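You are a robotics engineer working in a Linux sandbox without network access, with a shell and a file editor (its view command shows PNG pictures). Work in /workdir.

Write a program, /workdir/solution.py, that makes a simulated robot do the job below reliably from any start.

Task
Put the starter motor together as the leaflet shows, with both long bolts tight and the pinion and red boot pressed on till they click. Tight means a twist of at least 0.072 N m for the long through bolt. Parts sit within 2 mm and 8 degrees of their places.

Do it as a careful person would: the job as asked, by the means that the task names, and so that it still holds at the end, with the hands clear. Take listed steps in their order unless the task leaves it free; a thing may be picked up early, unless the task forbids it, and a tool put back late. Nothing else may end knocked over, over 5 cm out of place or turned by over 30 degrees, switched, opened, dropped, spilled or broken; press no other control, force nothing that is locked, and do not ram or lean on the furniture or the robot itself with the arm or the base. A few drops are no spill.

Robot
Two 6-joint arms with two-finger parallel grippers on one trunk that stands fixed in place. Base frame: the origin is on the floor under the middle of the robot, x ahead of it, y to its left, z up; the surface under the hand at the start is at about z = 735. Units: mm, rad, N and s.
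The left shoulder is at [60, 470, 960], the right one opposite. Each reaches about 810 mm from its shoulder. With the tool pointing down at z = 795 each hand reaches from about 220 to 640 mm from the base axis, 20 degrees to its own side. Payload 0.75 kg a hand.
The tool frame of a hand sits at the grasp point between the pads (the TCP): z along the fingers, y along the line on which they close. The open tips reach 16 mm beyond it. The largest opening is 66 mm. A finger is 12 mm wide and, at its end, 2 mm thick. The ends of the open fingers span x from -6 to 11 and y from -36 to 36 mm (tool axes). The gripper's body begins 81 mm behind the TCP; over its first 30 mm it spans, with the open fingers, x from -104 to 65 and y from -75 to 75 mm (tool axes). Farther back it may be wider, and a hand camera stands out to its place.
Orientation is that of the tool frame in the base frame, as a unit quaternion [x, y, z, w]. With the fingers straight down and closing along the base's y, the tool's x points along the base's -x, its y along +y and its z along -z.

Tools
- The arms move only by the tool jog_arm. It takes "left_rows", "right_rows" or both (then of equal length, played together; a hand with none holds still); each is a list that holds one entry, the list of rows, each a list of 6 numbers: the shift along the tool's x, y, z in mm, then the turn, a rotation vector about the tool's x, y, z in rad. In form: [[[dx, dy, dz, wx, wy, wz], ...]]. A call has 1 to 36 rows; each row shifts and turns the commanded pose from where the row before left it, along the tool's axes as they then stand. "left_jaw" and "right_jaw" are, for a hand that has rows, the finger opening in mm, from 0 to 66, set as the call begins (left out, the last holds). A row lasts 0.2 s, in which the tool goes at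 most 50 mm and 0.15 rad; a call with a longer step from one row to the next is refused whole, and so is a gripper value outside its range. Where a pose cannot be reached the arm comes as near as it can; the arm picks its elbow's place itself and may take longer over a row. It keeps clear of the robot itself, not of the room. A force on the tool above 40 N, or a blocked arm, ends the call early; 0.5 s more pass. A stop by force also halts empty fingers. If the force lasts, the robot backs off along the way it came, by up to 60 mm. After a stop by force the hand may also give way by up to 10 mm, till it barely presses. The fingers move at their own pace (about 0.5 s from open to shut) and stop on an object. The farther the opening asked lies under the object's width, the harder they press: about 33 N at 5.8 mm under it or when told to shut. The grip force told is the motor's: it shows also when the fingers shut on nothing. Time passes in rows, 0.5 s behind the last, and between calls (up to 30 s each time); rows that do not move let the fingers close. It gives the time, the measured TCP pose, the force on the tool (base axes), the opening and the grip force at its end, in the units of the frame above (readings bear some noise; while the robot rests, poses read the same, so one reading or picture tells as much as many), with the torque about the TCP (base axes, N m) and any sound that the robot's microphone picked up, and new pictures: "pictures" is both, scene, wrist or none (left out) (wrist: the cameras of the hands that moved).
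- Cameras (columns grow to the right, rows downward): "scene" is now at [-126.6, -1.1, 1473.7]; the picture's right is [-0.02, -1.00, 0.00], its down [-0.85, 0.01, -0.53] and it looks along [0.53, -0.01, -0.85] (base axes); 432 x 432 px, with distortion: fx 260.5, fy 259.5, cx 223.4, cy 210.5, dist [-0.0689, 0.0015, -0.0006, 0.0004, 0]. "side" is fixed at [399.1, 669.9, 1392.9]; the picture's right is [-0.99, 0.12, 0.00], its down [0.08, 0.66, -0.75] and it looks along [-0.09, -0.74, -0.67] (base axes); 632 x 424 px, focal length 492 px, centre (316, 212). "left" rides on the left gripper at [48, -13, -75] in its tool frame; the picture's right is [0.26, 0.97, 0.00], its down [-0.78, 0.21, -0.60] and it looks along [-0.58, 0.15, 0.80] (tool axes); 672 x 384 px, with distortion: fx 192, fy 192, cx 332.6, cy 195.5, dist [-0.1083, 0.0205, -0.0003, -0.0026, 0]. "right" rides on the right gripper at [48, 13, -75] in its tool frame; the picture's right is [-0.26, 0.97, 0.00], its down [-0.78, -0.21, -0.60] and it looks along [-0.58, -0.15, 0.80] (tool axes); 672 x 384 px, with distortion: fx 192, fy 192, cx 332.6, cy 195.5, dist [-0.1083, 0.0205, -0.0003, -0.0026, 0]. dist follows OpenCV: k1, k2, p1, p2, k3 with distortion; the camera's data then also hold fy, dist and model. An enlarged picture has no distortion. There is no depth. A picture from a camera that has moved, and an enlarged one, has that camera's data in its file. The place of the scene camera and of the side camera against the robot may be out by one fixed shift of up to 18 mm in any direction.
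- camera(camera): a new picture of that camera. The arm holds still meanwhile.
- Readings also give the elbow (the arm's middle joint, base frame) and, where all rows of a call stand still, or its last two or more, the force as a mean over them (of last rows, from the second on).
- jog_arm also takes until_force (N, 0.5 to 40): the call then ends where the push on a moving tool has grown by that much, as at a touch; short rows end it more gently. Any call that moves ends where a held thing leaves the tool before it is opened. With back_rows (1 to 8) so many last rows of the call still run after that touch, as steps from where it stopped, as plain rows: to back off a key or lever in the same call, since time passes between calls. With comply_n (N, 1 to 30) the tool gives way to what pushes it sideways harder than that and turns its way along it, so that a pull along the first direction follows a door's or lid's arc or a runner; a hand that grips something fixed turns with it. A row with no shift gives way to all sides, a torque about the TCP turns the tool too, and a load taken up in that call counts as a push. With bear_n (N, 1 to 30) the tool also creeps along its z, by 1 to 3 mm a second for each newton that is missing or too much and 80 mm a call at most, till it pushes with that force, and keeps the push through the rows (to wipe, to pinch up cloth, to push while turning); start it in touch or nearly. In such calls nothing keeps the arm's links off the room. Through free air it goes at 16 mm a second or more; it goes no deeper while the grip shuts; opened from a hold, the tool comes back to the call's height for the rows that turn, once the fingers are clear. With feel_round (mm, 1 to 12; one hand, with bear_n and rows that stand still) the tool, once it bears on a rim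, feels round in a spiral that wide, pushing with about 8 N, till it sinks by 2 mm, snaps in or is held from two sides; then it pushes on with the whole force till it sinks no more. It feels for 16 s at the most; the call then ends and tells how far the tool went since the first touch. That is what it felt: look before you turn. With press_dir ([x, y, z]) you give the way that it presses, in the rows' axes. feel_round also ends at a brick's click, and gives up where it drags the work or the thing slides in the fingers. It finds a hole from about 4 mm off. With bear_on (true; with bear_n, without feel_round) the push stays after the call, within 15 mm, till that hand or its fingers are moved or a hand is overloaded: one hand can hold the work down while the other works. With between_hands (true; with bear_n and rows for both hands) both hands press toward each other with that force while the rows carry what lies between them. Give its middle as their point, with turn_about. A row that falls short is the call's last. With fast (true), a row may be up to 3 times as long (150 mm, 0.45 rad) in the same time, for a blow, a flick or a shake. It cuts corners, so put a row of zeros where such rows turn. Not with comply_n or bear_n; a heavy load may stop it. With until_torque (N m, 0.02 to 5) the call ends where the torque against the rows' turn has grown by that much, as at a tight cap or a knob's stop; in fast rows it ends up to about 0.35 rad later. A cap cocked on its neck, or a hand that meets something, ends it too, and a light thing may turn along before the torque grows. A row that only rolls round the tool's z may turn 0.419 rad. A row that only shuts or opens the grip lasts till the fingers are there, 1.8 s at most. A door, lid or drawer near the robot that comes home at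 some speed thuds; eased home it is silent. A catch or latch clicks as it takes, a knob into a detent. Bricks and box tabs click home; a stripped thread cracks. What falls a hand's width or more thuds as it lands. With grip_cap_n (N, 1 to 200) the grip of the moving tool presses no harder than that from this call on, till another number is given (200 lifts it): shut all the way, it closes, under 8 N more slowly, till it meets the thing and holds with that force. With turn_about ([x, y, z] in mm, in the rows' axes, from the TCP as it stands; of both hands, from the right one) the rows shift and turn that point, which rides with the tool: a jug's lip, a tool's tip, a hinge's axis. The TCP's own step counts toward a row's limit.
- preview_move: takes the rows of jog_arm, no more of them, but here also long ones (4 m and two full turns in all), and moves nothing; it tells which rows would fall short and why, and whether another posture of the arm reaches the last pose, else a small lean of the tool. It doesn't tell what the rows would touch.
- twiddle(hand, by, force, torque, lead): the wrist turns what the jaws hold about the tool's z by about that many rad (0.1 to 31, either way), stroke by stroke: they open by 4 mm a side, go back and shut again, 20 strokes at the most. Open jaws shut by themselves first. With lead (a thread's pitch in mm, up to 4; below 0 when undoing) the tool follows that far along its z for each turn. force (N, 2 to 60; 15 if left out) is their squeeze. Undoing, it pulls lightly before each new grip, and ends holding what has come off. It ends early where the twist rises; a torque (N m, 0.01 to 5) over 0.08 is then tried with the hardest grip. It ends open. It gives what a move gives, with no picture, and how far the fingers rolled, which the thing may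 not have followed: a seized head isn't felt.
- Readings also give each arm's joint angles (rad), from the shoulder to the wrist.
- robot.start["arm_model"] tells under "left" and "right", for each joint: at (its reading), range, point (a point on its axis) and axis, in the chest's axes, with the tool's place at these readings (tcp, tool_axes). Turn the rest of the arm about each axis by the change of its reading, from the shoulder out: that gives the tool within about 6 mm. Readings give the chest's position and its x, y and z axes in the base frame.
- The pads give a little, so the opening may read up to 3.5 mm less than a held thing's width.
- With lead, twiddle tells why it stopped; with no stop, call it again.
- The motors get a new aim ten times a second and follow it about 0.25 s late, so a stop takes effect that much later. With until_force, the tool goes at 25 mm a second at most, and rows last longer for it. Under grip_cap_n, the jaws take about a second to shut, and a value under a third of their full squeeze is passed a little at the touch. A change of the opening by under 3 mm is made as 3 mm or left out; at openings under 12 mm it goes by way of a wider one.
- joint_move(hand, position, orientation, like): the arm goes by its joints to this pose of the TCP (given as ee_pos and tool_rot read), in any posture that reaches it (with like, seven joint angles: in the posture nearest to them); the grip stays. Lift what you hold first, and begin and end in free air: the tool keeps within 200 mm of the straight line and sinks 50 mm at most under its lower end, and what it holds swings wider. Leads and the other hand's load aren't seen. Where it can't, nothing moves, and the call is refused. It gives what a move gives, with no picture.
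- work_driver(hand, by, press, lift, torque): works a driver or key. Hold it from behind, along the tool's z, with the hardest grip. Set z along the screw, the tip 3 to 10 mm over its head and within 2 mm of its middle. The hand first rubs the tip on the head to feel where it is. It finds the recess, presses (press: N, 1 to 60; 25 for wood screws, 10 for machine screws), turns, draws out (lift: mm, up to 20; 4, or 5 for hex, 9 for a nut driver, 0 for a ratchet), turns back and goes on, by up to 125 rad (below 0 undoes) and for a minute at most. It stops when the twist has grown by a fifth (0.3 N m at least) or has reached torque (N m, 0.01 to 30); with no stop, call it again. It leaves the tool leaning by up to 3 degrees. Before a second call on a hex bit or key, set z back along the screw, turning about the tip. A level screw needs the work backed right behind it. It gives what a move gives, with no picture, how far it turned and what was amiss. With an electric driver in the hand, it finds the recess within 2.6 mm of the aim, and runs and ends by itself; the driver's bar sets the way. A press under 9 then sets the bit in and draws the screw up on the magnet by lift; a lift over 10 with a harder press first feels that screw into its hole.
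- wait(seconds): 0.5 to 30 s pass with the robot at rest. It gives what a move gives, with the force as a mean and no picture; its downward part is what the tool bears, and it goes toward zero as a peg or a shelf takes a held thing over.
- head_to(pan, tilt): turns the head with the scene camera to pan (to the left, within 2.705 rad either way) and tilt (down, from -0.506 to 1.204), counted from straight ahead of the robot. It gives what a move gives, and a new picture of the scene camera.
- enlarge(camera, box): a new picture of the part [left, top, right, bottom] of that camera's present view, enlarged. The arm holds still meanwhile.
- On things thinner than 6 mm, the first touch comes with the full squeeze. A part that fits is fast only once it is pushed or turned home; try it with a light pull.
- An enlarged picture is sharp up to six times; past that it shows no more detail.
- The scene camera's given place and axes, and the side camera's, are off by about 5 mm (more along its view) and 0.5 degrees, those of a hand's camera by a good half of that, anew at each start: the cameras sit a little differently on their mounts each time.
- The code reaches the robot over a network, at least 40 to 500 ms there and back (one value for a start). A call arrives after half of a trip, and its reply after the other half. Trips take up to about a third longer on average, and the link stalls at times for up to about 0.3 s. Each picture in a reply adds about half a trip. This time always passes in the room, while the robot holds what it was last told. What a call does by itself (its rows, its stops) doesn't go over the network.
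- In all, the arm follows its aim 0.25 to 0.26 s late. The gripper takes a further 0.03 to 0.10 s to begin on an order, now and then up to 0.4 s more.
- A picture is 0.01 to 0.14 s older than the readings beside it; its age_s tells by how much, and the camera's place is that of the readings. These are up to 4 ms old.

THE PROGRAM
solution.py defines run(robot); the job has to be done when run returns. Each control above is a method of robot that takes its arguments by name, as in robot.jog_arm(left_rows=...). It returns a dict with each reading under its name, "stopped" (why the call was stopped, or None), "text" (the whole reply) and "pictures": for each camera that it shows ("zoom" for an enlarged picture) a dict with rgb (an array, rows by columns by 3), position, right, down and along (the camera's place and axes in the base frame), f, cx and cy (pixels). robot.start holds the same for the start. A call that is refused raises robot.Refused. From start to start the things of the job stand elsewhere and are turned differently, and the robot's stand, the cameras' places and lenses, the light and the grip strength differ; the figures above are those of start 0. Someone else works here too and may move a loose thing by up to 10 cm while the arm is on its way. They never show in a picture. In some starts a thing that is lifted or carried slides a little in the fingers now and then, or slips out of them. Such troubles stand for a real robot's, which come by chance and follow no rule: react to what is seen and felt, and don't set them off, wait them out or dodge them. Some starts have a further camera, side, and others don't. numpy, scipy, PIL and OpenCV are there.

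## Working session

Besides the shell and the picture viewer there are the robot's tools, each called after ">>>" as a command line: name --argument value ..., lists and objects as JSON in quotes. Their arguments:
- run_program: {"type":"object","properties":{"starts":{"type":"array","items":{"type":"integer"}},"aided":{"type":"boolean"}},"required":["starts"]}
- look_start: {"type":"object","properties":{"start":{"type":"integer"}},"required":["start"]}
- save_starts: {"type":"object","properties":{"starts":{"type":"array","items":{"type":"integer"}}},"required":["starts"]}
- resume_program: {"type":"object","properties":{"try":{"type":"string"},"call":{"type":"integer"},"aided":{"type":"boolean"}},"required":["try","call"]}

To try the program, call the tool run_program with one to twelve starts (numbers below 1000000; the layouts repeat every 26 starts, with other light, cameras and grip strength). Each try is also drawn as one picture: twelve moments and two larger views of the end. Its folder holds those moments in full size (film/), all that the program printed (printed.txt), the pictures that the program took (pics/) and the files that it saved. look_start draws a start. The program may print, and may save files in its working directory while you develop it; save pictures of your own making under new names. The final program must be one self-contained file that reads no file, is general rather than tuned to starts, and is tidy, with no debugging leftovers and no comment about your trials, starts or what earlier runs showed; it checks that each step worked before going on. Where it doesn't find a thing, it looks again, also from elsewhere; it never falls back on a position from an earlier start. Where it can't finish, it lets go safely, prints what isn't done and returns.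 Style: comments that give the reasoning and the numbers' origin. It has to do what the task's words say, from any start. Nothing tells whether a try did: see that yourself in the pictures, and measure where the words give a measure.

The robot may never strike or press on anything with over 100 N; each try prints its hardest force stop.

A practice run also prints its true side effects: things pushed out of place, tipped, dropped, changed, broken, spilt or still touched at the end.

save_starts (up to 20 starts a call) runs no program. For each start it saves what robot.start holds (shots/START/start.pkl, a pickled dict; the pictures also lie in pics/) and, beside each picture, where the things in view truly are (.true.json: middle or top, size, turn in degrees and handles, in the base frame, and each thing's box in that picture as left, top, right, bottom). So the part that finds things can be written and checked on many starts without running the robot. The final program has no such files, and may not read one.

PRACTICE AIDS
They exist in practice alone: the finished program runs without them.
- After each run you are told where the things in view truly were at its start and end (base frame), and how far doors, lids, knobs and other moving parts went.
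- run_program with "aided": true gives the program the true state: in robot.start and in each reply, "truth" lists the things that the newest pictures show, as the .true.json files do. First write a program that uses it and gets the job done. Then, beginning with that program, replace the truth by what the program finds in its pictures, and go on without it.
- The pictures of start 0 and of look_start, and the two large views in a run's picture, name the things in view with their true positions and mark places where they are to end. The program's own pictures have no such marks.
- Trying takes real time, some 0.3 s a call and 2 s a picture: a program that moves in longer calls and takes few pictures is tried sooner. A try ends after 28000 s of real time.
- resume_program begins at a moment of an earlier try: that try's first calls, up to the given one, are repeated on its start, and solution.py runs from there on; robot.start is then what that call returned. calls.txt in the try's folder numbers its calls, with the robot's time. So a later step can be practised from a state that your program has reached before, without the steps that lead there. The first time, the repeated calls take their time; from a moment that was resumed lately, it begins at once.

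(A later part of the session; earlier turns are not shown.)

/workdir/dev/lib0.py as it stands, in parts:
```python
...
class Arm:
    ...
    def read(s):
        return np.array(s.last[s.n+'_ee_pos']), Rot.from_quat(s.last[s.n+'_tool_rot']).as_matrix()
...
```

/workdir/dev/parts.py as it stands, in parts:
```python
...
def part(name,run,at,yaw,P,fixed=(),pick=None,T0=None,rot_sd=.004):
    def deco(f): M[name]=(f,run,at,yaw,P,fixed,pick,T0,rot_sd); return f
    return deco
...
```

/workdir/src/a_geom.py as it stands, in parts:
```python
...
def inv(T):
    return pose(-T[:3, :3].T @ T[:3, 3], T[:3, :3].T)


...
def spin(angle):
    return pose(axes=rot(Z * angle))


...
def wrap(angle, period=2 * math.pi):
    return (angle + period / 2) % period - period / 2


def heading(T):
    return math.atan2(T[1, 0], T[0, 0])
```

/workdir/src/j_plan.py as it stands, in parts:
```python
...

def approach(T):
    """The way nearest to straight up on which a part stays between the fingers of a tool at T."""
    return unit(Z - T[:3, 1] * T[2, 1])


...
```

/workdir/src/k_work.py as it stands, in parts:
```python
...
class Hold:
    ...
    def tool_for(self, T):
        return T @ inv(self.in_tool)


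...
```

```bash
cd /workdir && cat src/k_work.py
```

```text
# ---------------------------------------------------------------------------
# The leaflet's steps
# ---------------------------------------------------------------------------

class Step(NamedTuple):
    kind: Kind
    seat: tuple  # where its foot belongs, in the bracket's frame
    guide: Kind  # the part that it has to get into or over
    mouth: float  # how high over the seat it gets to the first tight place
    clear: float  # how high over the seat it is clear of all the rest
    inside: float  # below this height it is past the last tight place, and may be let go
    squeeze: float = 200  # N; 200 is all that the gripper has
    most_lean: float = 48


STEPS = [
    Step(BEARING, (0, 0, 8.1), BRACKET, 4.3, 16, 3.0),
    Step(HOLDER, (0, 0, 12.8), BRACKET, 6.2, 12, 4.2),
    Step(BRUSH, (0, BOX, 15.2), HOLDER, 7, 10, 4.8, most_lean=54),
    Step(BRUSH, (0, -BOX, 15.2), HOLDER, 7, 14, 4.8, most_lean=54),
    Step(ARMATURE, (0, 0, 2.5), BRACKET, 12.6, 26, 3.0),
    Step(RING, (0, 0, 10.1), BRACKET, 7.3, 94, 4.8, 3),
    Step(HOUSING, (0, 0, 13), ARMATURE, 35, 91, 2.5),
    Step(SHIM, (0, 0, 66.7), ARMATURE, 35.6, 38, 6.0, 10),
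    Step(COVER, (0, 0, 64.3), ARMATURE, 38, 40, 2.5),
    Step(BOLT, (0, EAR, 4.5), COVER, 69.7, 72, 8.0),
    Step(BOLT, (0, -EAR, 4.5), COVER, 69.7, 75, 8.0),
    Step(PINION, (0, 0, 90), ARMATURE, 12.3, 14, 9.0),
    Step(BOOT, (STUD, 0, 10.1), BRACKET, 12.4, 14, 9.0, most_lean=57)]
# The large and the plain are looked for first, so that the small are not mistaken for bits of them.
SEARCH_ORDER = [BRACKET, COVER, HOUSING, ARMATURE, BOOT, RING, HOLDER, BEARING, SHIM, BOLT, PINION, BRUSH]
# A soft arm that presses down also slides away from its shoulder. So a part comes down a little short
# of its hole and slides in. For each try: by how much short, and how far to the side (mm).
TRIES = [(1.1, 0), (1.1, 0), (0.3, 0), (1.9, 0), (1.1, 0.6), (1.1, -0.6), (0, 0), (1.1, 0), (2.5, 0), (0.7, 0)]
AWKWARD = 24  # a plan that costs more than this is weighed against a detour
SEEN = 0.38  # a part is there if this share of its edges is; true fits give 0.45 to 0.7


class Hold:
    """A part in a hand."""

    def __init__(self, arm, part, grasp):
        self.arm, self.part, self.grasp, self.source = arm, part, grasp, part.T
        self.in_tool = inv(arm.tool) @ part.T
        # The fingers have drawn it to their middle.
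        self.in_tool[1, 3] -= apply(self.in_tool, grasp.point)[1]

    @property
    def T(self):
        return self.arm.tool @ self.in_tool

    @property
    def hull(self):
        kind = self.part.kind
        ends = [(kind.radius * math.cos(a), kind.radius * math.sin(a), z)
                for a in np.arange(12) * 30 * DEG for z in (0, kind.height)]
        return Hull(apply(self.in_tool, ends), False)

    def tool_for(self, T):
        return T @ inv(self.in_tool)


class Job:
    def __init__(self, robot):
        self.robot, self.room = robot, Room()
        self.arms = [Arm(robot, side) for side in ("left", "right")]
        self.bracket = Part(BRACKET)
        self.room.parts = [self.bracket] + [Part(step.kind) for step in STEPS]
        self.misses = []  # (kind, place) where a close look did not find it
        self.scene = self.hold = None

    # -- finding

    def get_ready(self):
        for arm in self.arms:
            self.room.park(arm)
        self.scene = View(self.robot.head_to(pan=0.0, tilt=0.9)["pictures"]["scene"])
        survey = Survey(overview(self.robot, "scene", self.scene))
        board = survey.board()
        if board.share < SEEN:
            raise Trouble("the parts board is not in sight")
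        # The board lies level on the bench and its size is known: that corrects the camera's given place.
        self.room.board = pose([*board.T[:2, 3], BOARD_Z]) @ spin(heading(board.T))
        for view in (self.scene, survey.view):
            view.T = self.room.board @ inv(board.T) @ view.T
        leaflet = survey.leaflet()
        if leaflet is not None:
            self.room.walls.append(Hull(apply(leaflet, LEAFLET.corners), False))
        self.take_stock(survey)
        if self.bracket.T is None:
            raise Trouble("the end bracket is not in sight")
        self.bracket.T = pose([*self.bracket.T[:2, 3], BOARD_Z]) @ spin(heading(self.bracket.T))
        self.bracket.in_motor = np.eye(4)
        for arm in self.arms:
            self.use(arm)
            calibrate(arm, self.room, self.bracket)

    def use(self, arm):
        for other in self.arms:
            if other is not arm:
                self.room.park(other)

    def missed(self, kind, place):
        return sum(k is kind and np.linalg.norm(p - place) < 12 for k, p in self.misses)

    def take_stock(self, survey, only=None):
        """Place the loose parts by a survey, or only this one."""
        room = self.room
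        wanted = [only] if only else [p for p in room.parts if p.in_motor is None]
        for part in room.parts:
            if part.T is not None and part not in wanted:
                survey.take(part.body, 2)
        for part in sorted(wanted, key=lambda p: SEARCH_ORDER.index(p.kind)):
            part.T = next((T for score, share, T in survey.candidates(part.kind, room)
                           if score > 0.03 and self.missed(part.kind, apply(T, part.kind.middle)) < 2), None)
            if part.T is not None:
                survey.take(part.body, 2)
        if not only:
            for body in [p.body for p in room.parts if p.T is not None] + [(FIXTURES, room.board), (room.walls, np.eye(4))]:
                survey.take(body, 6)
            room.clutter = survey.clutter()

    def search(self, part):
        """Look over the bench from the head; failing that, from the hands, which see behind things."""
        for arm in self.arms:
            self.room.park(arm)
        self.take_stock(Survey(overview(self.robot, "scene", self.scene)))
        for x, y in itertools.product((70, -40), (150, -150, 300, 0, -300)):
            if part.T is not None:
                return
            arm, spot = self.viewpoint(apply(self.room.board, (x, y, 0)), 150, 0)
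            self.room.travel(arm, spot, jaw=66)
            view = arm.view_of(self.robot.camera(camera=arm.side)["pictures"][arm.side])
            survey = Survey(overview(self.robot, arm.side, view))
            survey.take(view.hand, 3)
            self.take_stock(survey, part)

    def viewpoint(self, point, distance, yaw, arms=None):
        """The arm and pose that look at a point most easily; the other arm makes way."""
        yaws, tilts = [yaw + d for d in (0, -25, 25, -50, 50)], [12, 6, 18, 24, 30, 36, 42, 48]
        for farther in (0, 30, 60):
            spots = [(*spot, arm) for arm in arms or self.arms
                     for spot in itertools.islice(self.room.viewpoints(arm, point, distance + farther, yaws, tilts), 1)]
            if spots:
                _, T, arm = min(spots, key=lambda spot: spot[0])
                self.use(arm)
                return arm, T
        raise Trouble("a place is out of both hands' sight")

    def surroundings(self, view, part):
        return [view.hand] + self.room.bodies([part], part.centre)

    def frame(self, part, T, margin):
        """Points to frame what shows of a part at T."""
        points = apply(T, part.kind.outline)
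        if part.kind is BOLT and self.room.on_rest(BOLT, T):
            points = apply(T, [Z * 55, Z * BOLT.height])
        return (points[:, None] + margin * CUBE_DIRECTIONS).reshape(-1, 3)

    def locate(self, part):
        """Find out from close by how a loose part lies."""
        for _ in range(6):
            if part.T is None:
                self.search(part)
            if part.T is None:
                break
            top = np.r_[part.centre[:2], apply(part.T, part.kind.outline)[:, 2].max()]
            arm, spot = self.viewpoint(top, 45, 50 * self.missed(part.kind, part.centre))
            self.room.travel(arm, spot, jaw=66)
            view = arm.look(self.frame(part, part.T, 16))
            fit = recognise(part.kind, part.T, view, self.room, self.surroundings(view, part), 15)
            note("locate", part.kind, view, fit)
            if fit.share > SEEN:
                part.T = fit.T
                return
            self.misses.append((part.kind, part.centre))
            part.T = None
        raise Trouble(f"the {part.kind.name} is not to be found")

    # -- picking up

    def pick(self, part, plan, squeeze):
        arm, grasp, kind = plan.arm, plan.grasp, part.kind
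        self.use(arm)
        T = part.T @ grasp.T
        tips = apply(T, (TIP_MIDDLE, 0, TIP))
        above = min(apply(part.T, kind.outline)[:, 2].max() - tips[2], 25) + 9
        self.room.travel(arm, pose(approach(T) * above) @ T, margin=10, jaw=grasp.opening)
        # A last look, from almost where the hand will grip, takes out the arm's own errors.
        view = arm.look(self.frame(part, part.T, 6))
        others = self.surroundings(view, part)
        fit = match(kind.solids, [part.T], view, 5, [3, 3, 3, 0.01, 0.01, 0.05], others, start=5.5)
        note("pregrasp", kind, view, fit)
        if fit.share < SEEN:
            raise Trouble(f"the {kind.name} is not where it was")
        part.T = fit.T if kind.fold else fit.T @ spin(heading(inv(fit.T) @ part.T))
        T, point = part.T @ grasp.T, apply(inv(grasp.T), grasp.point)
        arm.go(pose(approach(T) * above / 2) @ T)
        arm.go(T)
        arm.settle(T, point, across=0.9, along=0.6, tries=6)
        note("grasp", kind, miss=apply(arm.tool, point) - apply(T, point))
        arm.set_jaw(0, rows=1, grip_cap_n=squeeze)
        arm.set_jaw(0, rows=3)
        note("shut", kind, width=arm.width)
        if not grasp.width - 5 < arm.width < grasp.width + 2:
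            raise Trouble(f"the fingers shut to {arm.width:.1f} mm on the {kind.name}")
        self.hold = Hold(arm, part, grasp)
        lift = 56 if kind is BOLT and self.room.on_rest(kind, part.T) else 18
        part.T = None
        arm.go(up(lift) @ arm.tool)
        self.check_hold()

    def check_hold(self):
        """See how the part sits in the fingers; it may have slid since the last look."""
        hold = self.hold
        arm, kind = hold.arm, hold.part.kind
        if arm.width < hold.grasp.width - 5:
            raise Trouble(f"the {kind.name} has left the fingers")
        view = arm.look(self.frame(hold.part, hold.T, 4))
        others = [view.hand] + self.room.bodies([hold.part], hold.T[:3, 3])
        # Between flat fingers it can shift along them and swing about the closing line, but little else.
        axes = np.kron(np.eye(2), arm.tool[:3, :3])
        grip = apply(hold.T, hold.grasp.point)
        solids = [Placed(solid, pose(-hold.grasp.point)) for solid in kind.solids]
        T = pose(grip, hold.T[:3, :3])
        spread = axes @ np.diag(np.square([2, 0.5, 2, 0.02, 0.05, 0.03])) @ axes.T
        fit = match(solids, [T], view, 2.5, spread, others, start=5.5)
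        if fit.share < SEEN + 0.07:
            swings = [pose(grip, rot(axes[:3, 1] * a * DEG) @ T[:3, :3]) for a in range(-36, 37, 6)]
            fit = max(fit, match(solids, swings, view, 8, 4 * spread, others, 3), key=lambda f: f.evidence)
        fit = fit._replace(T=fit.T @ pose(-hold.grasp.point))
        note("hold", kind, view, fit, change=gap(hold.in_tool, inv(view.tool) @ fit.T))
        if fit.share < SEEN - 0.08:
            raise Trouble(f"the {kind.name} is not seen in the fingers")
        hold.in_tool = inv(view.tool) @ fit.T

    # -- the motor

    @property
    def fitted(self):
        return [p for p in self.room.parts if p.in_motor is not None]

    def guide(self, step):
        return next(p for p in self.fitted if p.kind is step.guide)

    def sight_motor(self, arm, point, guide=None):
        """Take the motor's place afresh from a picture of what lies round this point of it."""
        view = arm.look(np.vstack([ball(point, 24), ball(self.bracket.centre, 30)]))
        hidden = [view.hand] + ([(self.hold.part.kind.solids, self.hold.T)] if self.hold else [])
        hidden += self.room.bodies(self.fitted, point)
        solids = [Placed(solid, p.in_motor) for p in self.fitted for solid in p.kind.solids]
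        level = pose(self.bracket.T[:3, 3]) @ spin(heading(self.bracket.T))
        fit = match(solids, [level], view, 3, [2, 2, 2, 0.004, 0.004, 0.02], hidden, start=4)
        note("motor", BRACKET, view, fit, solids=solids, change=gap(self.bracket.T, fit.T))
        if fit.share < 0.3:
            raise Trouble("the motor is not where it was")
        for part in self.fitted:
            part.T = fit.T @ part.in_motor
        if guide is not None and guide is not self.bracket:
            self.refit(guide, view, hidden)
        return view

    def refit(self, part, view, hidden):
        """A fitted part has some play: the armature leans in its bearing, the others shift and turn."""
        spread = [0.2, 0.2, 0.2, 0.012, 0.012, 0.01] if part.kind is ARMATURE else [0.4, 0.4, 0.1, 0.003, 0.003, 0.02]
        fit = fit_edges(part.kind.solids, part.T, [view], spread, hidden + [p.body for p in self.fitted if p is not part], 5.5)
        note("refit", part.kind, view, fit, change=gap(part.T, fit.T))
        if fit.share > SEEN and fit.length > 100:
            part.T, part.in_motor = fit.T, inv(self.bracket.T) @ fit.T

    def course(self, step, height):
        """The pose of a step's part at this height over its seat."""
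        guide, seat = self.guide(step), np.array(step.seat, float)
        # The guide's mouth may lie off its ideal place; the armature gives way as the part goes down.
        mouth = (*seat[:2], ARMATURE.height if step.guide is ARMATURE else 0)
        off = apply(guide.in_motor, mouth) - mouth
        share = min(max(height, 0) / step.mouth, 1) if step.guide is ARMATURE else 1
        turn = heading(guide.in_motor) if step.guide is HOLDER else 0
        return self.bracket.T @ pose(seat + off * [share, share, 0] + Z * height) @ spin(turn)

    def aim(self, T):
        """The tool pose that puts the held part at T, or at what counts as T, with the least turn."""
        kind = self.hold.part.kind
        turn = heading(inv(T) @ self.hold.T)
        return self.hold.tool_for(T @ spin(turn - wrap(turn, 2 * math.pi / kind.fold) if kind.fold in (1, 2) else turn))

    def height(self, step):
        return apply(inv(self.bracket.T), self.hold.T[:3, 3])[2] - step.seat[2]

    def lower(self, step, first):
        """Go down by way of the pose `first`, in short moves that keep the push under 8 N,
        until the part goes no farther. Returns the height reached."""
        arm = self.hold.arm
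        way = arm.line(self.aim(first))
        while True:
            height = self.height(step)
            arm.follow(way + arm.line(self.aim(self.course(step, max(height - 6.5, -3.5))), *way[-1:]), free=False)
            way = []
            note("lower", step.kind, h=self.height(step), off=gap(self.course(step, self.height(step)), self.hold.T)[:2], F=arm.force)
            if self.height(step) > height - 0.8 or self.height(step) < 0.8:
                return self.height(step)

    def insert(self, step, plan):
        hold, arm = self.hold, self.hold.arm
        turn = spin(heading(inv(self.course(step, 0)) @ plan.target))
        self.room.travel(arm, hold.tool_for(self.course(step, step.clear + 9) @ turn), [hold.hull], margin=8)
        self.check_hold()
        self.sight_motor(arm, self.course(step, step.mouth)[:3, 3], self.guide(step))
        arm.go(self.aim(self.course(step, step.clear + 3)))
        outward, level = unit((hold.T[:3, 3] - arm.shoulder) * [1, 1, 0]), step.mouth
        for short, aside in TRIES:
            shift = pose(aside * np.cross(Z, outward) - short * outward)
            arm.go(self.aim(shift @ self.course(step, level + 4.5)))
            self.check_hold()
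            self.sight_motor(arm, self.course(step, level)[:3, 3], self.guide(step))
            arm.settle(self.aim(shift @ self.course(step, level + 3)), hold.in_tool[:3, 3], across=0.6, along=1.5)
            note("settled", step.kind, off=gap(shift @ self.course(step, level + 3), hold.T)[:3])
            level = self.lower(step, shift @ self.course(step, level))
            if level < step.inside:
                return
        raise Trouble(f"the {step.kind.name} does not go in")

    def let_go(self):
        """Take the push off, open a little and leave upward."""
        hold, arm = self.hold, self.hold.arm
        arm.follow([arm.q], free=False)
        hold.part.T, self.hold = hold.T, None
        arm.set_jaw(min(hold.grasp.width + RELEASE, 66), grip_cap_n=200)
        tips = apply(arm.tool, (TIP_MIDDLE, 0, TIP))
        above = min(apply(hold.part.T, hold.part.kind.outline)[:, 2].max() - tips[2], 25) + 6
        arm.go(pose(approach(arm.tool) * above) @ arm.tool)
        arm.go(up(15) @ arm.tool, jaw=66)

    def inspect(self, step, part, arm):
        """How far the part lies from its seat: sideways, in height, and in tilt."""
        self.sight_motor(arm, part.centre)
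        view = arm.look(self.frame(part, part.T, 6))
        others = self.surroundings(view, part)
        seated = self.course(step, 0)
        if part.kind is PINION:
            seated = seated @ spin(heading(inv(seated) @ part.T))
        left = part.T @ spin(wrap(heading(inv(part.T) @ seated) + math.pi / 2, math.pi * 2) // math.pi * math.pi)
        fit = match(part.kind.solids, [seated, left], view, 2, [1.5, 1.5, 2, 0.03, 0.03, 0.05], others, start=5.5)
        note("inspect", part.kind, view, fit, off=gap(pose(step.seat), inv(self.bracket.T) @ fit.T))
        part.T = fit.T
        return fit

    def fetch(self, step, part):
        """Take the part in a grasp that will do for its seat; if need be, it is first laid down another way."""
        for _ in range(5):
            self.locate(part)
            targets = look_alikes(step.kind, self.course(step, min(step.inside - 0.7, 4)))
            wish = targets, step.clear + 9, step.most_lean
            plan = plan_move(self.room, self.arms, part, part.T, *wish)
            detour = (not plan or plan.cost > AWKWARD) and plan_detour(self.room, self.arms, part, *wish)
            if plan and not (detour and detour.cost + AWKWARD / 2 < plan.cost):
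                note("plan", step.kind, cost=plan.cost, arm=plan.arm.side, lean=plan.grasp.lean)
                self.pick(part, plan, step.squeeze)
                return plan
            if not detour:
                break
            note("detour", step.kind, cost=detour.cost, arm=detour.arm.side, lean=detour.grasp.lean)
            self.pick(part, detour, step.squeeze)
            self.put_down(detour.target)
        raise Trouble(f"there is no way to take hold of the {step.kind.name}")

    def assemble(self, step):
        part = min((p for p in self.room.parts if p.kind is step.kind and p.in_motor is None),
                   key=lambda p: np.inf if p.T is None else -p.centre[1])
        plan = self.fetch(step, part)
        self.insert(step, plan)
        self.let_go()
        self.inspect(step, part, plan.arm)
        part.in_motor = inv(self.bracket.T) @ part.T

    def put_down(self, T):
        hold = self.hold
        self.room.travel(hold.arm, hold.tool_for(up(14) @ T), [hold.hull], margin=8)
        self.check_hold()
        for height in (6, 1, -4):
            hold.arm.go(hold.tool_for(up(height) @ T), free=height > 3)
        self.let_go()

    def recover(self):
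        """After a mishap: put back what is still held, and take the hands up out of the parts."""
        for arm in self.arms:
            if arm.tool[2, 3] < BOARD_Z + 130:
                arm.find_aim()
                arm.go(arm.within_reach(up(40) @ arm.tool))
        if self.hold:
            try:
                self.check_hold()
                self.put_down(self.hold.source)
            except Trouble:
                self.hold = None

    def carry_out(self, step):
        for attempt in range(5):
            try:
                return self.assemble(step)
            except Trouble as trouble:
                print(f"Trying again: {trouble}.")
                note("trouble", step.kind, why=str(trouble))
                self.recover()
        raise Trouble(f"the {step.kind.name} could not be fitted")
```

```bash
cd /workdir && for f in build.sh t7.py pl.py br.py rd.py sc.py env.py helpers.py; do echo "#### $f"; cat dev/$f; done
```

```text
#### build.sh
#!/bin/bash
# build.sh [test file]  : solution.py = src parts (+ dev helpers + test)
cd /workdir
if [ -z "$1" ]; then cat src/[a-z]_*.py > solution.py; else cat src/[a-y]_*.py dev/helpers.py "$1" > solution.py; fi
python3 -m py_compile solution.py && rm -rf __pycache__
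#### t7.py
def run(robot):
    robot=Recorder(robot); job=JOB[0]=Job(robot)
    try:
        job.get_ready()
        for step in STEPS[:NSTEPS]:
            job.carry_out(step); save(robot)
    except Exception as e: print(traceback.format_exc()[-500:])
    save(robot); print('cpu %.0f'%time.process_time())
NSTEPS=11
#### pl.py
exec(open('/workdir/dev/sc.py').read())
from layouts import things
class Rb: pass
for s in map(int,sys.argv[1:]):
    r=Rb(); r.start=pickle.load(open(f'shots/{s}/start.pkl','rb')); job=Job(r); room=job.room
    P=true_parts(things(s)); room.parts=P; job.bracket=[p for p in P if p.kind is BRACKET][0]; job.bracket.in_motor=np.eye(4); room.board=job.bracket.T@pose([-27,0,0])
    room.clutter=apply(room.board,box(-122,-88,-165,-48,0,33).cloud(5))
    out=[]; t0=time.time()
    for st in STEPS:
        c=[p for p in P if p.kind is st.kind and p.in_motor is None]
        if not c: continue
        p=max(c,key=lambda p:p.centre[1]); tg=look_alikes(st.kind,job.course(st,min(st.inside-.7,4)))
        pl=plan_move(room,job.arms,p,p.T,tg,st.clear+9,st.most_lean); tag=''
        f=lambda pl:'NONE' if not pl else '%s%d/%.0f'%(pl.arm.side[0],pl.grasp.lean,pl.cost)
        if not pl or pl.cost>AWKWARD: tag='*'+f(plan_detour(room,job.arms,p,tg,st.clear+9,st.most_lean))
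        if tag or pl.cost>12: out.append(st.kind.name.split()[-1][:3]+':'+f(pl)+tag)
        p.in_motor=pose(st.seat); p.T=job.bracket.T@p.in_motor
    print(s,*out,'%.0fs'%(time.time()-t0),flush=True)
#### br.py
"""br.py RUN [starts]: one line per part"""
exec(open('/workdir/dev/rd.py').read().split("if __name__")[0])
D=loads(int(sys.argv[1])); want=[int(a) for a in sys.argv[2:]]
for s,d in D.items():
    if want and s not in want: continue
    print('== start',s); out=''; low=[]
    for e in d['log']:
        if e['tag']=='call' and e['text'] and e['name']!='joint_move' and (e['reply'].get('stopped') or e['name']=='twiddle' or 'sound' in e['reply']): out+=' <%d %s %s>'%(e['n'],e['reply'].get('stopped') or '',e['reply'].get('sound') or '')
        if e['tag']!='note': continue
        w=e['what']
        if w in('plan','detour'): print(out); out='%d %ds %s%s %s%d/%.0f'%(e['n'],e['t'],'*' if w=='detour' else '',e['kind'].split()[-1][:4],e['arm'][0],e['lean'],e['cost'])
        elif w in('locate','pregrasp') and e['share']<.45: out+=' %s%.2f'%(w[:3],e['share'])
        elif w=='shut': out+=' w%.1f'%e['width']
        elif w=='hold' and (e['share']<.42 or np.abs(e['change'][:3]).max()>1.5 or np.abs(e['change'][3:]).max()>3*DEG): out+=' H%d%s%.2f'%(e['n'],fmt(e['change']),e['share'])
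        elif w=='motor' and e['share']<.42: out+=' M%d:%.2f'%(e['n'],e['share'])
        elif w=='settled': out+=' |'
        elif w=='lower': out+=' %.1f'%e['h']
        elif w=='inspect': out+=' => %s %.2f'%(fmt(e['off']),e['share'])
        elif w not in('locate','pregrasp','grasp','hold','motor','refit','view'): out+=' {'+line(e)+'}'
    print(out)
#### rd.py
"""rd.py RUN START [kinds|all] [pics]: print the notes of a try"""
exec(open('/workdir/dev/sc.py').read())
NAMES={k.name:k for k in KINDS.values()}
def view_of(e): return View(unpack(e['pic']),e['cam'])
def fmt(v):
    if isinstance(v,np.ndarray):
        if len(v)==6: return '[%s|%s]'%(' '.join('%.1f'%x for x in v[:3]),' '.join('%.1f'%x for x in v[3:]/DEG))
        return '[%s]'%' '.join('%.1f'%x for x in v)
    return '%.2f'%v if isinstance(v,float) else str(v)
SKIP={'tag','what','kind','n','t','pic','cam','tool','w','hand','world','board','held','T','solids','length'}
def line(e): return '%d %.0fs %s %s '%(e['n'],e['t'],e['what'],(e['kind'] or '').split()[-1][:5] if e['kind'] else '')+' '.join('%s'%fmt(v) if k in('change','off','miss','share','h') else '%s=%s'%(k,fmt(v)) for k,v in e.items() if k not in SKIP)
def picture(e,k=1,crop=None):
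    v=view_of(e); hand=(fingers(2*(abs(e['hand'][0,1])-1.65+1.77)),e['tool'])
    if 'T' not in e: im=draw(v,[],k)
    else:
        solids=[Placed(s,T) for n,T in e['solids'] for s in NAMES[n].solids] if 'solids' in e else NAMES[e['kind']].solids
        im=draw(v,[(solids,e['T'])],k,others=[hand],crop=crop)
    return label(im,'%d %s %.2f'%(e['n'],e['what'],e.get('share',0)))
if __name__=='__main__':
    d=loads(int(sys.argv[1]))[int(sys.argv[2])] if 0 else pickle.load(open(glob.glob('/workdir/runs/%03d_start%s/log.pkl'%(int(sys.argv[1]),sys.argv[2]))[0],'rb'))
    a,b=(map(int,sys.argv[3].split('-')) if len(sys.argv)>3 else (0,1e9)); whats=sys.argv[4].split(',') if len(sys.argv)>4 else []
    ims=[]; low=[]
    for e in d['log']:
        if not a<=e['n']<=b: continue
        if e['tag']=='note' and e['what']=='lower': low.append('%.1f(%.1f,%.1f)'%(e['h'],*e['off'])); continue
        if e['tag']=='call' and e['text'] or e['tag']=='note':
            if low: print('   lower',*low); low=[]
        if e['tag']=='call' and e['text'] and e['name']!='joint_move': print(e['n'],e['name'],e['args'],[l for l in e['text'].split('\n') if not l.startswith(('left_','right_','clock','chest','head'))])
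        if e['tag']=='note':
            print(line(e))
            if 'pic' in e and (e['what'] in whats or 'all' in whats): ims.append(picture(e))
    if low: print('   lower',*low)
    if ims: sheet(ims[-12:],2 if len(ims)<5 else 3,scale=1 if len(ims)<5 else .72)
#### sc.py
exec(open('/workdir/dev/env.py').read()); sys.path.append('/workdir/dev')
def unpack(p): return {**p,'rgb':cv2.imdecode(p['rgb'],1)}
def tiles(d): return [View(unpack(l['pic'])) for l in d['log'] if l['tag']=='tile']
def full(d): return [View(unpack(l['pic'])) for l in d['log'] if l['tag']=='scene'][0]
def ortho(views,z,x0=200,x1=720,y0=-480,y1=480,s=1.5):
    xs=np.arange(x1,x0,-1/s); ys=np.arange(y1,y0,-1/s)
    P=np.stack([*np.meshgrid(xs,ys,indexing='ij'),np.full((len(xs),len(ys)),z)],-1)
    out=np.zeros(P.shape,np.uint8)
    for v in views:
        px=v.project(P).astype(np.float32); m=v.shows(P,1)
        out[m]=cv2.remap(v.rgb,px[...,0],px[...,1],cv2.INTER_LINEAR)[m]
    return out
exec(open('/workdir/dev/helpers.py').read())
def mosaic(views,s=1.5):
    eye=views[0].eye; x1,y1=720,500
    f=s*(eye[2]-745)
    rgb=ortho(views,745,x0=200,x1=x1,y0=-y1,y1=y1,s=s)
    return View(dict(rgb=rgb,f=f,cx=(y1-eye[1])*s,cy=(x1-eye[0])*s),pose(eye,np.c_[-Y,-X,-Z]))
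def true_parts(truth):
    out=truth_parts(truth)
    for p in out:
        t=p.truth
        if t.get('tilt'):
            p.T=pose(t['centre'])@spin((t['yaw'])*DEG)@pose(axes=rot(Y*t['tilt']*DEG))@pose(-p.kind.middle)
    return out
def silhouette(view,body):
    px=view.project(apply(body[1],surface(body[0],6))); lo=np.maximum(px.min(0)-2,0).astype(int); hi=np.minimum(px.max(0)+3,[view.width,view.height]).astype(int)
    g=np.stack(np.meshgrid(np.arange(lo[0],hi[0]),np.arange(lo[1],hi[1])),-1).reshape(-1,2)
    return g[np.isfinite(depth_along([body],view.eye,view.rays(g)))]
#### env.py
"""exec all src parts into this namespace"""
import glob, pickle, sys, os, time
for _f in sorted(glob.glob('/workdir/src/[a-y]_*.py')):
    exec(compile(open(_f).read(), _f, 'exec'))
np.set_printoptions(precision=2,suppress=True,linewidth=170)
def load(run,name='log.pkl'):
    return pickle.load(open(glob.glob(f'/workdir/runs/{run:03d}_*/{name}')[0],'rb'))
def draw(view,bodies,k=2,others=(),pitch=None,crop=None,cols=((0,255,0),(255,0,255),(0,255,255),(255,128,0))):
    im=cv2.resize(view.rgb[...,::-1],None,fx=k,fy=k,interpolation=cv2.INTER_CUBIC)
    allp=[]
    for i,(solids,T) in enumerate(bodies):
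        p,t=visible_edges(solids,T,view,pitch or 4/view.scale(T[:3,3]),[b for j,b in enumerate(bodies) if j!=i]+list(others))
        px=(view.project(apply(T,p))+0.5)*k-0.5; allp.append(px)
        for u,v in px: cv2.circle(im,(int(u*16),int(v*16)),10,cols[i%len(cols)],-1,cv2.LINE_AA,4)
    if crop is not None and len(allp[0]):
        c=(allp[0].min(0)+allp[0].max(0))/2
        return cv2.getRectSubPix(im,crop,(float(int(c[0])),float(int(c[1]))))
    return im
def sheet(ims,cols,out='/tmp/a.png',scale=1):
    h=max(i.shape[0] for i in ims); w=max(i.shape[1] for i in ims); rows=(len(ims)+cols-1)//cols
    M=np.zeros((rows*h,cols*w,3),np.uint8)
    for k,i in enumerate(ims): M[k//cols*h:k//cols*h+i.shape[0],k%cols*w:k%cols*w+i.shape[1]]=i
    if scale!=1: M=cv2.resize(M,None,fx=scale,fy=scale,interpolation=cv2.INTER_AREA)
    cv2.imwrite(out,M)
def label(im,s):
    cv2.putText(im,str(s),(2,13),0,0.45,(0,0,0),3); cv2.putText(im,str(s),(2,13),0,0.45,(0,255,255),1); return im
def loads(run,name='log.pkl'):
    return {int(f.split('start')[1].split('/')[0]):pickle.load(open(f,'rb')) for f in sorted(glob.glob(f'/workdir/runs/{run:03d}_*/{name}'))}
PAL=[(255,0,0),(0,160,0),(0,0,255),(200,0,200),(0,160,200),(90,90,90),(200,160,0),(0,0,0)]
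def plot(series,xr,yr,w=330,h=240,title=''):
    im=np.full((h,w,3),255,np.uint8); f=lambda x,y:(int((x-xr[0])/(xr[1]-xr[0])*w),int(h-(y-yr[0])/(yr[1]-yr[0])*h))
    def ticks(r):
        s=10**np.floor(np.log10((r[1]-r[0])/3)); s*=[1,2,5][int(np.searchsorted([2,5],(r[1]-r[0])/3/s,'right'))]; return np.arange(np.ceil(r[0]/s),r[1]/s)*s
    for x in ticks(xr): cv2.line(im,f(x,yr[0]),f(x,yr[1]),(215,)*3); cv2.putText(im,'%g'%x,(f(x,0)[0],h-3),0,.33,(0,0,0))
    for y in ticks(yr): cv2.line(im,f(xr[0],y),f(xr[1],y),(215,)*3); cv2.putText(im,'%g'%y,(1,f(0,y)[1]),0,.33,(0,0,0))
    for k,s in enumerate(series):
        for x,y in s: cv2.circle(im,f(x,y),2,PAL[k%8],-1)
    cv2.putText(im,title,(30,12),0,.4,(0,0,0)); cv2.rectangle(im,(0,0),(w-1,h-1),(0,0,0)); return im
#### helpers.py


# ---- dev helpers
import pickle, time, traceback
np.set_printoptions(precision=2,suppress=True,linewidth=170)
LOG=[]
def slim(r): return {k:v for k,v in r.items() if k not in('pictures','text','truth')}
def pack(pic): return {**pic,'rgb':cv2.imencode('.png',pic['rgb'])[1]}
def save(robot,name='log.pkl',**kw):
    pickle.dump(dict(start=dict(robot.start),log=LOG,**kw),open(name,'wb'))
KINDS={'bracket':BRACKET,'bearing':BEARING,'holder':HOLDER,'brush':BRUSH,'armature':ARMATURE,'ring':RING,'housing':HOUSING,'shim':SHIM,'cover':COVER,'bolt':BOLT,'pinion':PINION,'boot':BOOT}
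def truth_parts(truth):
    out=[]
    for t in truth:
        k=KINDS.get(t['name'].split()[-1])
        if k:
            p=Part(k); p.T=pose(t['centre'])@spin((t['yaw']+90)*DEG)@pose(-k.middle); p.truth=t
            if k is BRACKET: p.T=pose([*t['centre'][:2],745])@spin((t['yaw']+90)*DEG)
            out.append(p)
    return out
ROBOT=[None]; EVENTS=[]
class Recorder:
    def __init__(s,robot): s._r=robot; s.start=robot.start; s.Refused=robot.Refused; s.n=0; s.clock=0; ROBOT[0]=s
    def __getattr__(s,name):
        f=getattr(s._r,name)
        def call(**k):
            r=f(**k); s.n+=1; s.clock=r.get('clock',s.clock)
            if name not in('enlarge','camera','head_to'):
                kk={a:b for a,b in k.items() if 'rows' not in a}
                LOG.append(dict(tag='call',name=name,n=s.n,args=kk,text=r['text'] if name!='jog_arm' or r['stopped'] or 'bear_n' in k or 'sound' in r['text'].lower() or 'heard' in r['text'].lower() else None,reply=slim(r)))
            else:
                s.pic=list(r['pictures'].values())[0]
                if k.get('camera')=='scene': LOG.append(dict(tag='tile',n=s.n,pic=pack(s.pic)))
            return r
        return call
def note(what,kind=None,view=None,fit=None,**kw):
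    r=ROBOT[0]; e=dict(tag='note',what=what,kind=kind and kind.name,n=r.n,t=r.clock,**kw)
    if 'solids' in e: e['solids']=[(p.kind.name,p.in_motor) for p in JOB[0].fitted]
    if view is not None:
        if not hasattr(view,'packed'): view.packed=dict(rgb=cv2.imencode('.jpg',view.rgb,[cv2.IMWRITE_JPEG_QUALITY,97,cv2.IMWRITE_JPEG_SAMPLING_FACTOR,cv2.IMWRITE_JPEG_SAMPLING_FACTOR_444])[1],f=view.f[0],fy=view.f[1],cx=view.centre[0],cy=view.centre[1],dist=view.dist)
        e.update(pic=view.packed,cam=view.T,tool=view.tool,w=getattr(view,'width_',None),hand=np.array([h.corners for h in view.hand[0]][0]))
        j=JOB[0]; e['world']=[(p.kind.name,p.T) for p in j.room.parts if p.T is not None]; e['board']=j.room.board
        e['held']=j.hold and (j.hold.part.kind.name,j.hold.T)
    if fit is not None: e.update(T=fit.T,share=fit.share,length=fit.length)
    LOG.append(e)
JOB=[None]
```

```bash
cd /workdir && python3 - <<'E'
import re
p='src/k_work.py'; s=open(p).read()
s=s.replace('''        kind = self.hold.part.kind
        turn = heading(inv(T) @ self.hold.T)
        return self.hold.tool_for(T @ spin(turn - wrap(turn, 2 * math.pi / kind.fold) if kind.fold in (1, 2) else turn))
''','''        return self.hold.tool_for(nearest_alike(self.hold.part.kind, T, self.hold.T))
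''')
s=s.replace('''        left = part.T @ spin(wrap(heading(inv(part.T) @ seated) + math.pi / 2, math.pi * 2) // math.pi * math.pi)
''','''        left = nearest_alike(part.kind, part.T, seated)
''')
s=s.replace('''fit.T if kind.fold else fit.T @ spin(heading(inv(fit.T) @ part.T))''','''fit.T if kind.fold else nearest_alike(kind, fit.T, part.T)''')
open(p,'w').write(s)
p='src/j_plan.py'; s=open(p).read()
s=s.replace('''def approach(T):''','''def nearest_alike(kind, T, wanted):
    """Of the poses that count as T, the one that is turned most nearly as `wanted`."""
    turn = heading(inv(T) @ wanted)
    return T @ spin(turn - wrap(turn, 2 * math.pi / kind.fold) if kind.fold in (1, 2) else turn)


def approach(T):''')
open(p,'w').write(s)
E
dev/build.sh dev/t7.py; (timeout 3000 python3 dev/pl.py 3 7 9 > /tmp/pl1.txt 2>&1 &)
```

```text
(no output)
```

>>> run_program --starts '[0,2,4]'

```text
start 0: the program ran to its end; ended at 831 s after 478 calls; force stops 0; side effects: none; picture: runs/023_start0/film.png
truly, at the start (base frame, mm): starter end bracket middle [412.0, -30.0, 756.0], turned -90.0 degrees; ball bearing middle [355.0, 70.0, 756.0], turned -90.0 degrees; brown brush holder middle [355.0, 145.0, 758.0], turned -90.0 degrees; carbon brush middle [484.0, -100.0, 751.0], turned 160.0 degrees; carbon brush middle [507.0, 285.0, 741.0], turned 46.0 degrees; starter armature middle [515.0, 226.0, 795.0], turned 148.0 degrees; red seal ring middle [355.0, 225.0, 754.0], turned -90.0 degrees; black magnet housing middle [356.0, 310.0, 763.0], turned -54.0 degrees; brass shim middle [355.0, -125.0, 754.0], turned -90.0 degrees; starter nose cover middle [393.0, -205.0, 756.0], turned 12.0 degrees; long through bolt middle [485.0, -235.0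, 782.0], turned -90.0 degrees; long through bolt middle [485.0, -285.0, 782.0], turned -90.0 degrees; steel pinion middle [557.0, 29.0, 741.0], turned 46.0 degrees; red terminal boot middle [323.0, 73.0, 752.0], turned -171.0 degrees; starter parts board middle [385.0, -30.0, 765.0], turned -90.0 degrees; green cross screwdriver middle [280.0, -180.0, 760.0], turned -90.0 degrees
truly, at the end (base frame, mm): starter end bracket middle [421.0, -45.0, 756.0], turned -87.0 degrees; ball bearing middle [419.0, -45.0, 756.0], turned -119.0 degrees; brown brush holder middle [419.0, -45.0, 763.0], turned -88.0 degrees; carbon brush middle [419.0, -60.0, 766.0], turned 92.0 degrees; carbon brush middle [418.0, -30.0, 766.0], turned 92.0 degrees; starter armature middle [419.0, -45.0, 798.0], turned 152.0 degrees; red seal ring middle [357.0, 225.0, 754.0], turned -90.0 degrees; black magnet housing middle [356.0, 310.0, 763.0], turned -54.0 degrees; brass shim middle [355.0, -125.0, 754.0], turned -90.0 degrees; starter nose cover middle [393.0, -205.0, 756.0], turned 12.0 degrees; long through bolt middle [485.0, -235.0, 782.0], turned -90.0 degrees; long through bolt middle [485.0, -285.0, 782.0], turned -90.0 degrees; steel pinion middle [557.0, 29.0, 741.0], turned 46.0 degrees; red terminal boot middle [322.0, 73.0, 753.0], turned 171.0 degrees; starter parts board middle [385.0, -30.0, 765.0], turned -90.0 degrees; yellow patch lead middle [514.0, -515.0, 737.0]
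Trying again: the brush does not go in.
Trying again: the brush does not go in.
Trying again: the fingers shut to 41.9 mm on the seal ring.
~~~~~~~~~^^^^^^^^^^^^^^^^^^^^^^^^^^^^^^^^^^^^
  File "solution.py", line 717, in follow
    self.play(commands + commands[-1:] * 2 + [angles[-1] + sag], **options)
    ~~~~~~~~~^^^^^^^^^^^^^^^^^^^^^^^^^^^^^^^^^^^^^^^^^^^^^^^^^^^^^^^^^^^^^^
  File "solution.py", line 685, in play
    raise Trouble(f"the {self.side} arm stopped: {self.reply['stopped']}")
<run_path>.Trouble: the left arm stopped: stopped in row 5 (left hand): the held thing left the tool; the commanded pose is now the measured one

cpu 71

start 2: the program ran to its end; ended at 384 s after 226 calls; force stops 0; side effects: none; picture: runs/023_start2/film.png
truly, at the start (base frame, mm): starter end bracket middle [412.0, 20.0, 756.0], turned -90.0 degrees; ball bearing middle [355.0, 120.0, 756.0], turned -90.0 degrees; brown brush holder middle [355.0, 195.0, 758.0], turned -90.0 degrees; carbon brush middle [554.0, -65.0, 741.0], turned 45.0 degrees; carbon brush middle [314.0, 347.0, 741.0], turned -153.0 degrees; starter armature middle [477.0, 304.0, 795.0], turned 65.0 degrees; red seal ring middle [355.0, 275.0, 754.0], turned -90.0 degrees; black magnet housing middle [437.0, 206.0, 773.0], turned 78.0 degrees; brass shim middle [355.0, -75.0, 754.0], turned -90.0 degrees; starter nose cover middle [365.0, -150.0, 756.0], turned -90.0 degrees; long through bolt middle [485.0, -185.0, 782.0], turned -90.0 degrees; long through bolt middle [485.0, -235.0, 782.0], turned -90.0 degrees; steel pinion middle [458.0, -67.0, 751.0], turned -17.0 degrees; red terminal boot middle [442.0, -120.0, 752.0], turned -167.0 degrees; green cross screwdriver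 middle [280.0, -130.0, 760.0], turned -90.0 degrees; starter parts board middle [385.0, 20.0, 765.0], turned -90.0 degrees
truly, at the end (base frame, mm): starter end bracket middle [414.0, 21.0, 756.0], turned -91.0 degrees; ball bearing middle [412.0, 21.0, 756.0], turned -104.0 degrees; brown brush holder middle [412.0, 21.0, 763.0], turned -91.0 degrees; carbon brush middle [412.0, 5.0, 769.0], turned 89.0 degrees; carbon brush middle [412.0, 36.0, 767.0], turned 91.0 degrees; starter armature middle [412.0, 22.0, 798.0], turned 42.0 degrees; red seal ring middle [354.0, 277.0, 754.0], turned -89.0 degrees; black magnet housing middle [437.0, 206.0, 773.0], turned 78.0 degrees; brass shim middle [355.0, -75.0, 754.0], turned -90.0 degrees; starter nose cover middle [365.0, -150.0, 756.0], turned -90.0 degrees; long through bolt middle [485.0, -185.0, 782.0], turned -90.0 degrees; long through bolt middle [485.0, -235.0, 782.0], turned -90.0 degrees; steel pinion middle [458.0, -67.0, 751.0], turned -17.0 degrees; red terminal boot middle [442.0, -120.0, 752.0], turned -167.0 degrees; starter parts board middle [385.0, 20.0, 765.0], turned -90.0 degrees; yellow patch lead middle [514.0, -465.0, 737.0]
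Trying again: the fingers shut to 43.4 mm on the seal ring.
~~~~~~~~~^^^^^^^^^^^^^^^^^^^^^^^^^^^^^^^^^^^^
  File "solution.py", line 717, in follow
    self.play(commands + commands[-1:] * 2 + [angles[-1] + sag], **options)
    ~~~~~~~~~^^^^^^^^^^^^^^^^^^^^^^^^^^^^^^^^^^^^^^^^^^^^^^^^^^^^^^^^^^^^^^
  File "solution.py", line 685, in play
    raise Trouble(f"the {self.side} arm stopped: {self.reply['stopped']}")
<run_path>.Trouble: the left arm stopped: stopped in row 4 (left hand): the held thing left the tool; the commanded pose is now the measured one

cpu 49

start 4: the program ran to its end; ended at 415 s after 224 calls; force stops 0; side effects: none; picture: runs/023_start4/film.png
truly, at the start (base frame, mm): starter end bracket middle [406.0, -43.0, 756.0], turned -91.0 degrees; ball bearing middle [351.0, 58.0, 756.0], turned -91.0 degrees; brown brush holder middle [353.0, 133.0, 758.0], turned -91.0 degrees; carbon brush middle [448.0, -167.0, 751.0], turned 155.0 degrees; carbon brush middle [468.0, 117.0, 751.0], turned -44.0 degrees; starter armature middle [538.0, 180.0, 785.0], turned 175.0 degrees; red seal ring middle [354.0, 213.0, 754.0], turned -91.0 degrees; black magnet housing middle [434.0, 218.0, 773.0], turned 35.0 degrees; brass shim middle [347.0, -137.0, 754.0], turned -91.0 degrees; starter nose cover middle [356.0, -212.0, 756.0], turned -91.0 degrees; long through bolt middle [475.0, -249.0, 782.0], turned -91.0 degrees; long through bolt middle [474.0, -299.0, 782.0], turned -91.0 degrees; steel pinion middle [548.0, -15.0, 741.0], turned -95.0 degrees; red terminal boot middle [487.0, -50.0, 752.0], turned -61.0 degrees; yellow patch lead middle [514.0, -515.0, 737.0]; green cross screwdriver middle [271.0, -190.0, 760.0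], turned -91.0 degrees
truly, at the end (base frame, mm): starter end bracket middle [412.0, -41.0, 756.0], turned -93.0 degrees; ball bearing middle [410.0, -41.0, 756.0], turned -128.0 degrees; brown brush holder middle [410.0, -41.0, 763.0], turned -93.0 degrees; carbon brush middle [410.0, -56.0, 766.0], turned -94.0 degrees; carbon brush middle [411.0, -27.0, 766.0], turned -93.0 degrees; starter armature middle [410.0, -41.0, 798.0], turned 136.0 degrees; red seal ring middle [355.0, 214.0, 754.0], turned -92.0 degrees; black magnet housing middle [434.0, 218.0, 773.0], turned 35.0 degrees; brass shim middle [347.0, -137.0, 754.0], turned -91.0 degrees; starter nose cover middle [356.0, -212.0, 756.0], turned -91.0 degrees; long through bolt middle [475.0, -249.0, 782.0], turned -91.0 degrees; long through bolt middle [474.0, -299.0, 782.0], turned -91.0 degrees; steel pinion middle [548.0, -15.0, 741.0], turned -95.0 degrees; red terminal boot middle [486.0, -50.0, 753.0], turned -157.0 degrees; starter parts board middle [379.0, -43.0, 765.0], turned -91.0 degrees; yellow patch lead middle [514.0, -515.0, 737.0]
Trying again: the fingers shut to 37.4 mm on the seal ring.
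~~~~~~~~~^^^^^^^^^^^^^^^^^^^^^^^^^^^^^^^^^^^^
  File "solution.py", line 717, in follow
    self.play(commands + commands[-1:] * 2 + [angles[-1] + sag], **options)
    ~~~~~~~~~^^^^^^^^^^^^^^^^^^^^^^^^^^^^^^^^^^^^^^^^^^^^^^^^^^^^^^^^^^^^^^
  File "solution.py", line 685, in play
    raise Trouble(f"the {self.side} arm stopped: {self.reply['stopped']}")
<run_path>.Trouble: the left arm stopped: stopped in row 4 (left hand): the held thing left the tool; the commanded pose is now the measured one

cpu 49
```

```bash
cd /workdir && python3 dev/br.py 23; cat /tmp/pl1.txt
```

```text
== start 0

59 132s bear r24/4 w20.7 | 4.2 3.2 3.2 H85[-0.2 -0.1 0.1|0.1 -3.4 -0.1]0.60 | 2.6 2.6 => [-0.5 -0.1 -0.1|-0.2 0.3 -0.0] 0.67
98 201s hold l24/5 w14.3 | 1.9 0.1 => [-0.5 -0.1 -0.3|-0.1 0.0 -0.1] 0.57
126 249s brus l24/7 w10.8 | 8.3 8.3 | 8.5 8.4 | 9.0 8.9 | 8.1 8.0 | 8.0 8.1 | 8.5 8.5 | 8.7 8.7 | 8.6 8.8 | 6.7 6.6 | 9.2 {218 388s trouble brush why=the brush does not go in} H220[-0.6 0.2 1.7|2.1 0.9 1.4]0.56
231 416s brus l24/8 w10.6 | 8.4 | 8.4 8.5 | 9.1 8.7 | 8.4 8.3 | 8.3 8.4 | 8.4 8.5 | 8.9 8.8 | 8.5 8.3 | 7.4 7.5 | 8.1 8.0 {320 550s trouble brush why=the brush does not go in}
333 578s brus l24/8 w10.8 | 7.4 7.4 | 7.3 7.1 | 7.4 7.4 | 6.6 5.5 5.3 | 2.5 0.5 => [1.1 -0.6 4.1|-0.0 -3.6 0.5] 0.56
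395 685s brus r12/1 w8.5 | 4.8 0.9 0.7 => [-0.4 1.0 0.9|-0.1 -0.5 0.1] 0.65
427 742s arma l30/4 w34.3 H440[1.9 -0.1 2.6|0.1 0.2 -0.1]0.44 | 11.4 11.6 | 5.8 0.1 => [-1.1 0.2 -0.2|0.2 0.7 0.6] 0.48
468 809s ring l36/8 w41.9 {477 828s trouble ring why=the fingers shut to 41.9 mm on the seal ring} <478 stopped in row 5 (left hand): the held thing left the tool; the commanded pose is now the measured one >
== start 2

59 122s bear l12/2 w20.6 | 3.0 1.1 1.3 => [-0.2 -0.0 0.2|0.4 0.4 -0.0] 0.68
91 165s hold l12/1 w14.3 | 4.1 0.3 => [0.0 0.4 -0.2|-0.0 -0.0 -0.3] 0.60
120 209s brus l18/3 w8.8 | 4.5 1.1 1.0 => [1.1 0.0 1.6|-1.9 0.5 0.4] 0.55
151 263s brus r30/5 w10.8 H166[5.9 0.2 -1.8|-0.0 33.3 1.7]0.41 | 5.0 2.3 2.2 => [-0.2 -3.4 2.0|3.3 -1.4 -2.3] 0.31
183 314s arma l12/1 w34.3 | 6.7 -0.0 => [-0.8 0.3 0.3|0.1 0.9 0.1] 0.53
216 365s ring l12/3 w43.4 {225 382s trouble ring why=the fingers shut to 43.4 mm on the seal ring} <226 stopped in row 4 (left hand): the held thing left the tool; the commanded pose is now the measured one >
== start 4

59 132s bear r24/3 w20.8 | 3.5 2.4 2.5 => [-0.2 0.1 -0.2|-0.1 0.1 0.0] 0.68
92 191s hold l24/6 w14.4 | 6.4 6.4 | 1.6 0.5 => [-0.4 0.1 -0.1|-0.0 0.1 -1.0] 0.57
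127 246s brus l18/7 w10.8 | 4.0 0.7 => [1.0 0.1 0.8|-0.2 -0.4 -1.7] 0.61
156 295s brus r6/1 w10.8 | 4.5 -0.0 => [0.6 -0.1 1.5|0.6 -0.1 -1.6] 0.59
186 348s arma l24/3 w35.2 | 3.6 -0.0 => [-1.4 -0.1 0.1|0.0 0.8 0.1] 0.50
215 395s ring l24/7 w37.4 {223 412s trouble ring why=the fingers shut to 37.4 mm on the seal ring} <224 stopped in row 4 (left hand): the held thing left the tool; the commanded pose is now the measured one >
3 boo:NONE*NONE 28s
7 boo:NONE*NONE 11s
9 bru:NONE*NONE pin:l0/24 boo:NONE*r102/15 15s
```

```bash
cd /workdir && rm -f /tmp/a.png; python3 dev/rd.py 23 0 126-160 hold,refit | cut -c1-150
```

```text
126 250s locate brush 0.64
126 250s plan brush cost=7.00 arm=left lean=24
128 256s pregrasp brush 0.58
130 260s grasp brush [-0.0 0.0 0.4]
132 262s shut brush width=10.80
134 264s hold brush [1.2 -0.3 -1.0|0.7 0.5 -0.1] 0.51
136 273s hold brush [0.1 0.1 -0.0|-1.6 0.4 -0.7] 0.47
137 273s motor brack [0.0 -0.0 0.2|0.1 0.0 -0.0] 0.54
137 273s refit holde [0.0 0.1 0.1|0.0 -0.0 0.0] 0.55
140 277s hold brush [-0.0 -0.0 -0.1|-1.2 -0.3 -0.6] 0.50
141 277s motor brack [0.1 -0.1 0.1|-0.0 -0.0 0.0] 0.56
141 277s refit holde [0.0 0.0 0.0|0.0 -0.1 0.0] 0.53
145 285s settled brush [-0.9 1.2 -0.8]
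   lower 8.3(1.6,-0.8) 8.3(1.8,-1.0)
149 290s hold brush [0.1 0.0 -0.3|-0.4 0.0 -0.1] 0.52
150 290s motor brack [-0.1 0.1 -0.2|0.0 -0.0 0.1] 0.55
150 290s refit holde [0.0 0.1 0.0|0.0 0.0 0.3] 0.54
151 293s settled brush [0.0 0.3 1.3]
   lower 8.5(0.2,-0.7) 8.4(1.5,-2.5)
155 298s hold brush [0.2 -0.1 -0.6|-0.2 -0.4 -0.4] 0.51
156 298s motor brack [0.7 -1.0 -0.0|-0.0 0.1 -0.5] 0.53
156 298s refit holde [0.1 0.2 0.0|0.0 -0.1 -0.5] 0.55
160 306s settled brush [0.9 -0.2 -1.1]
```

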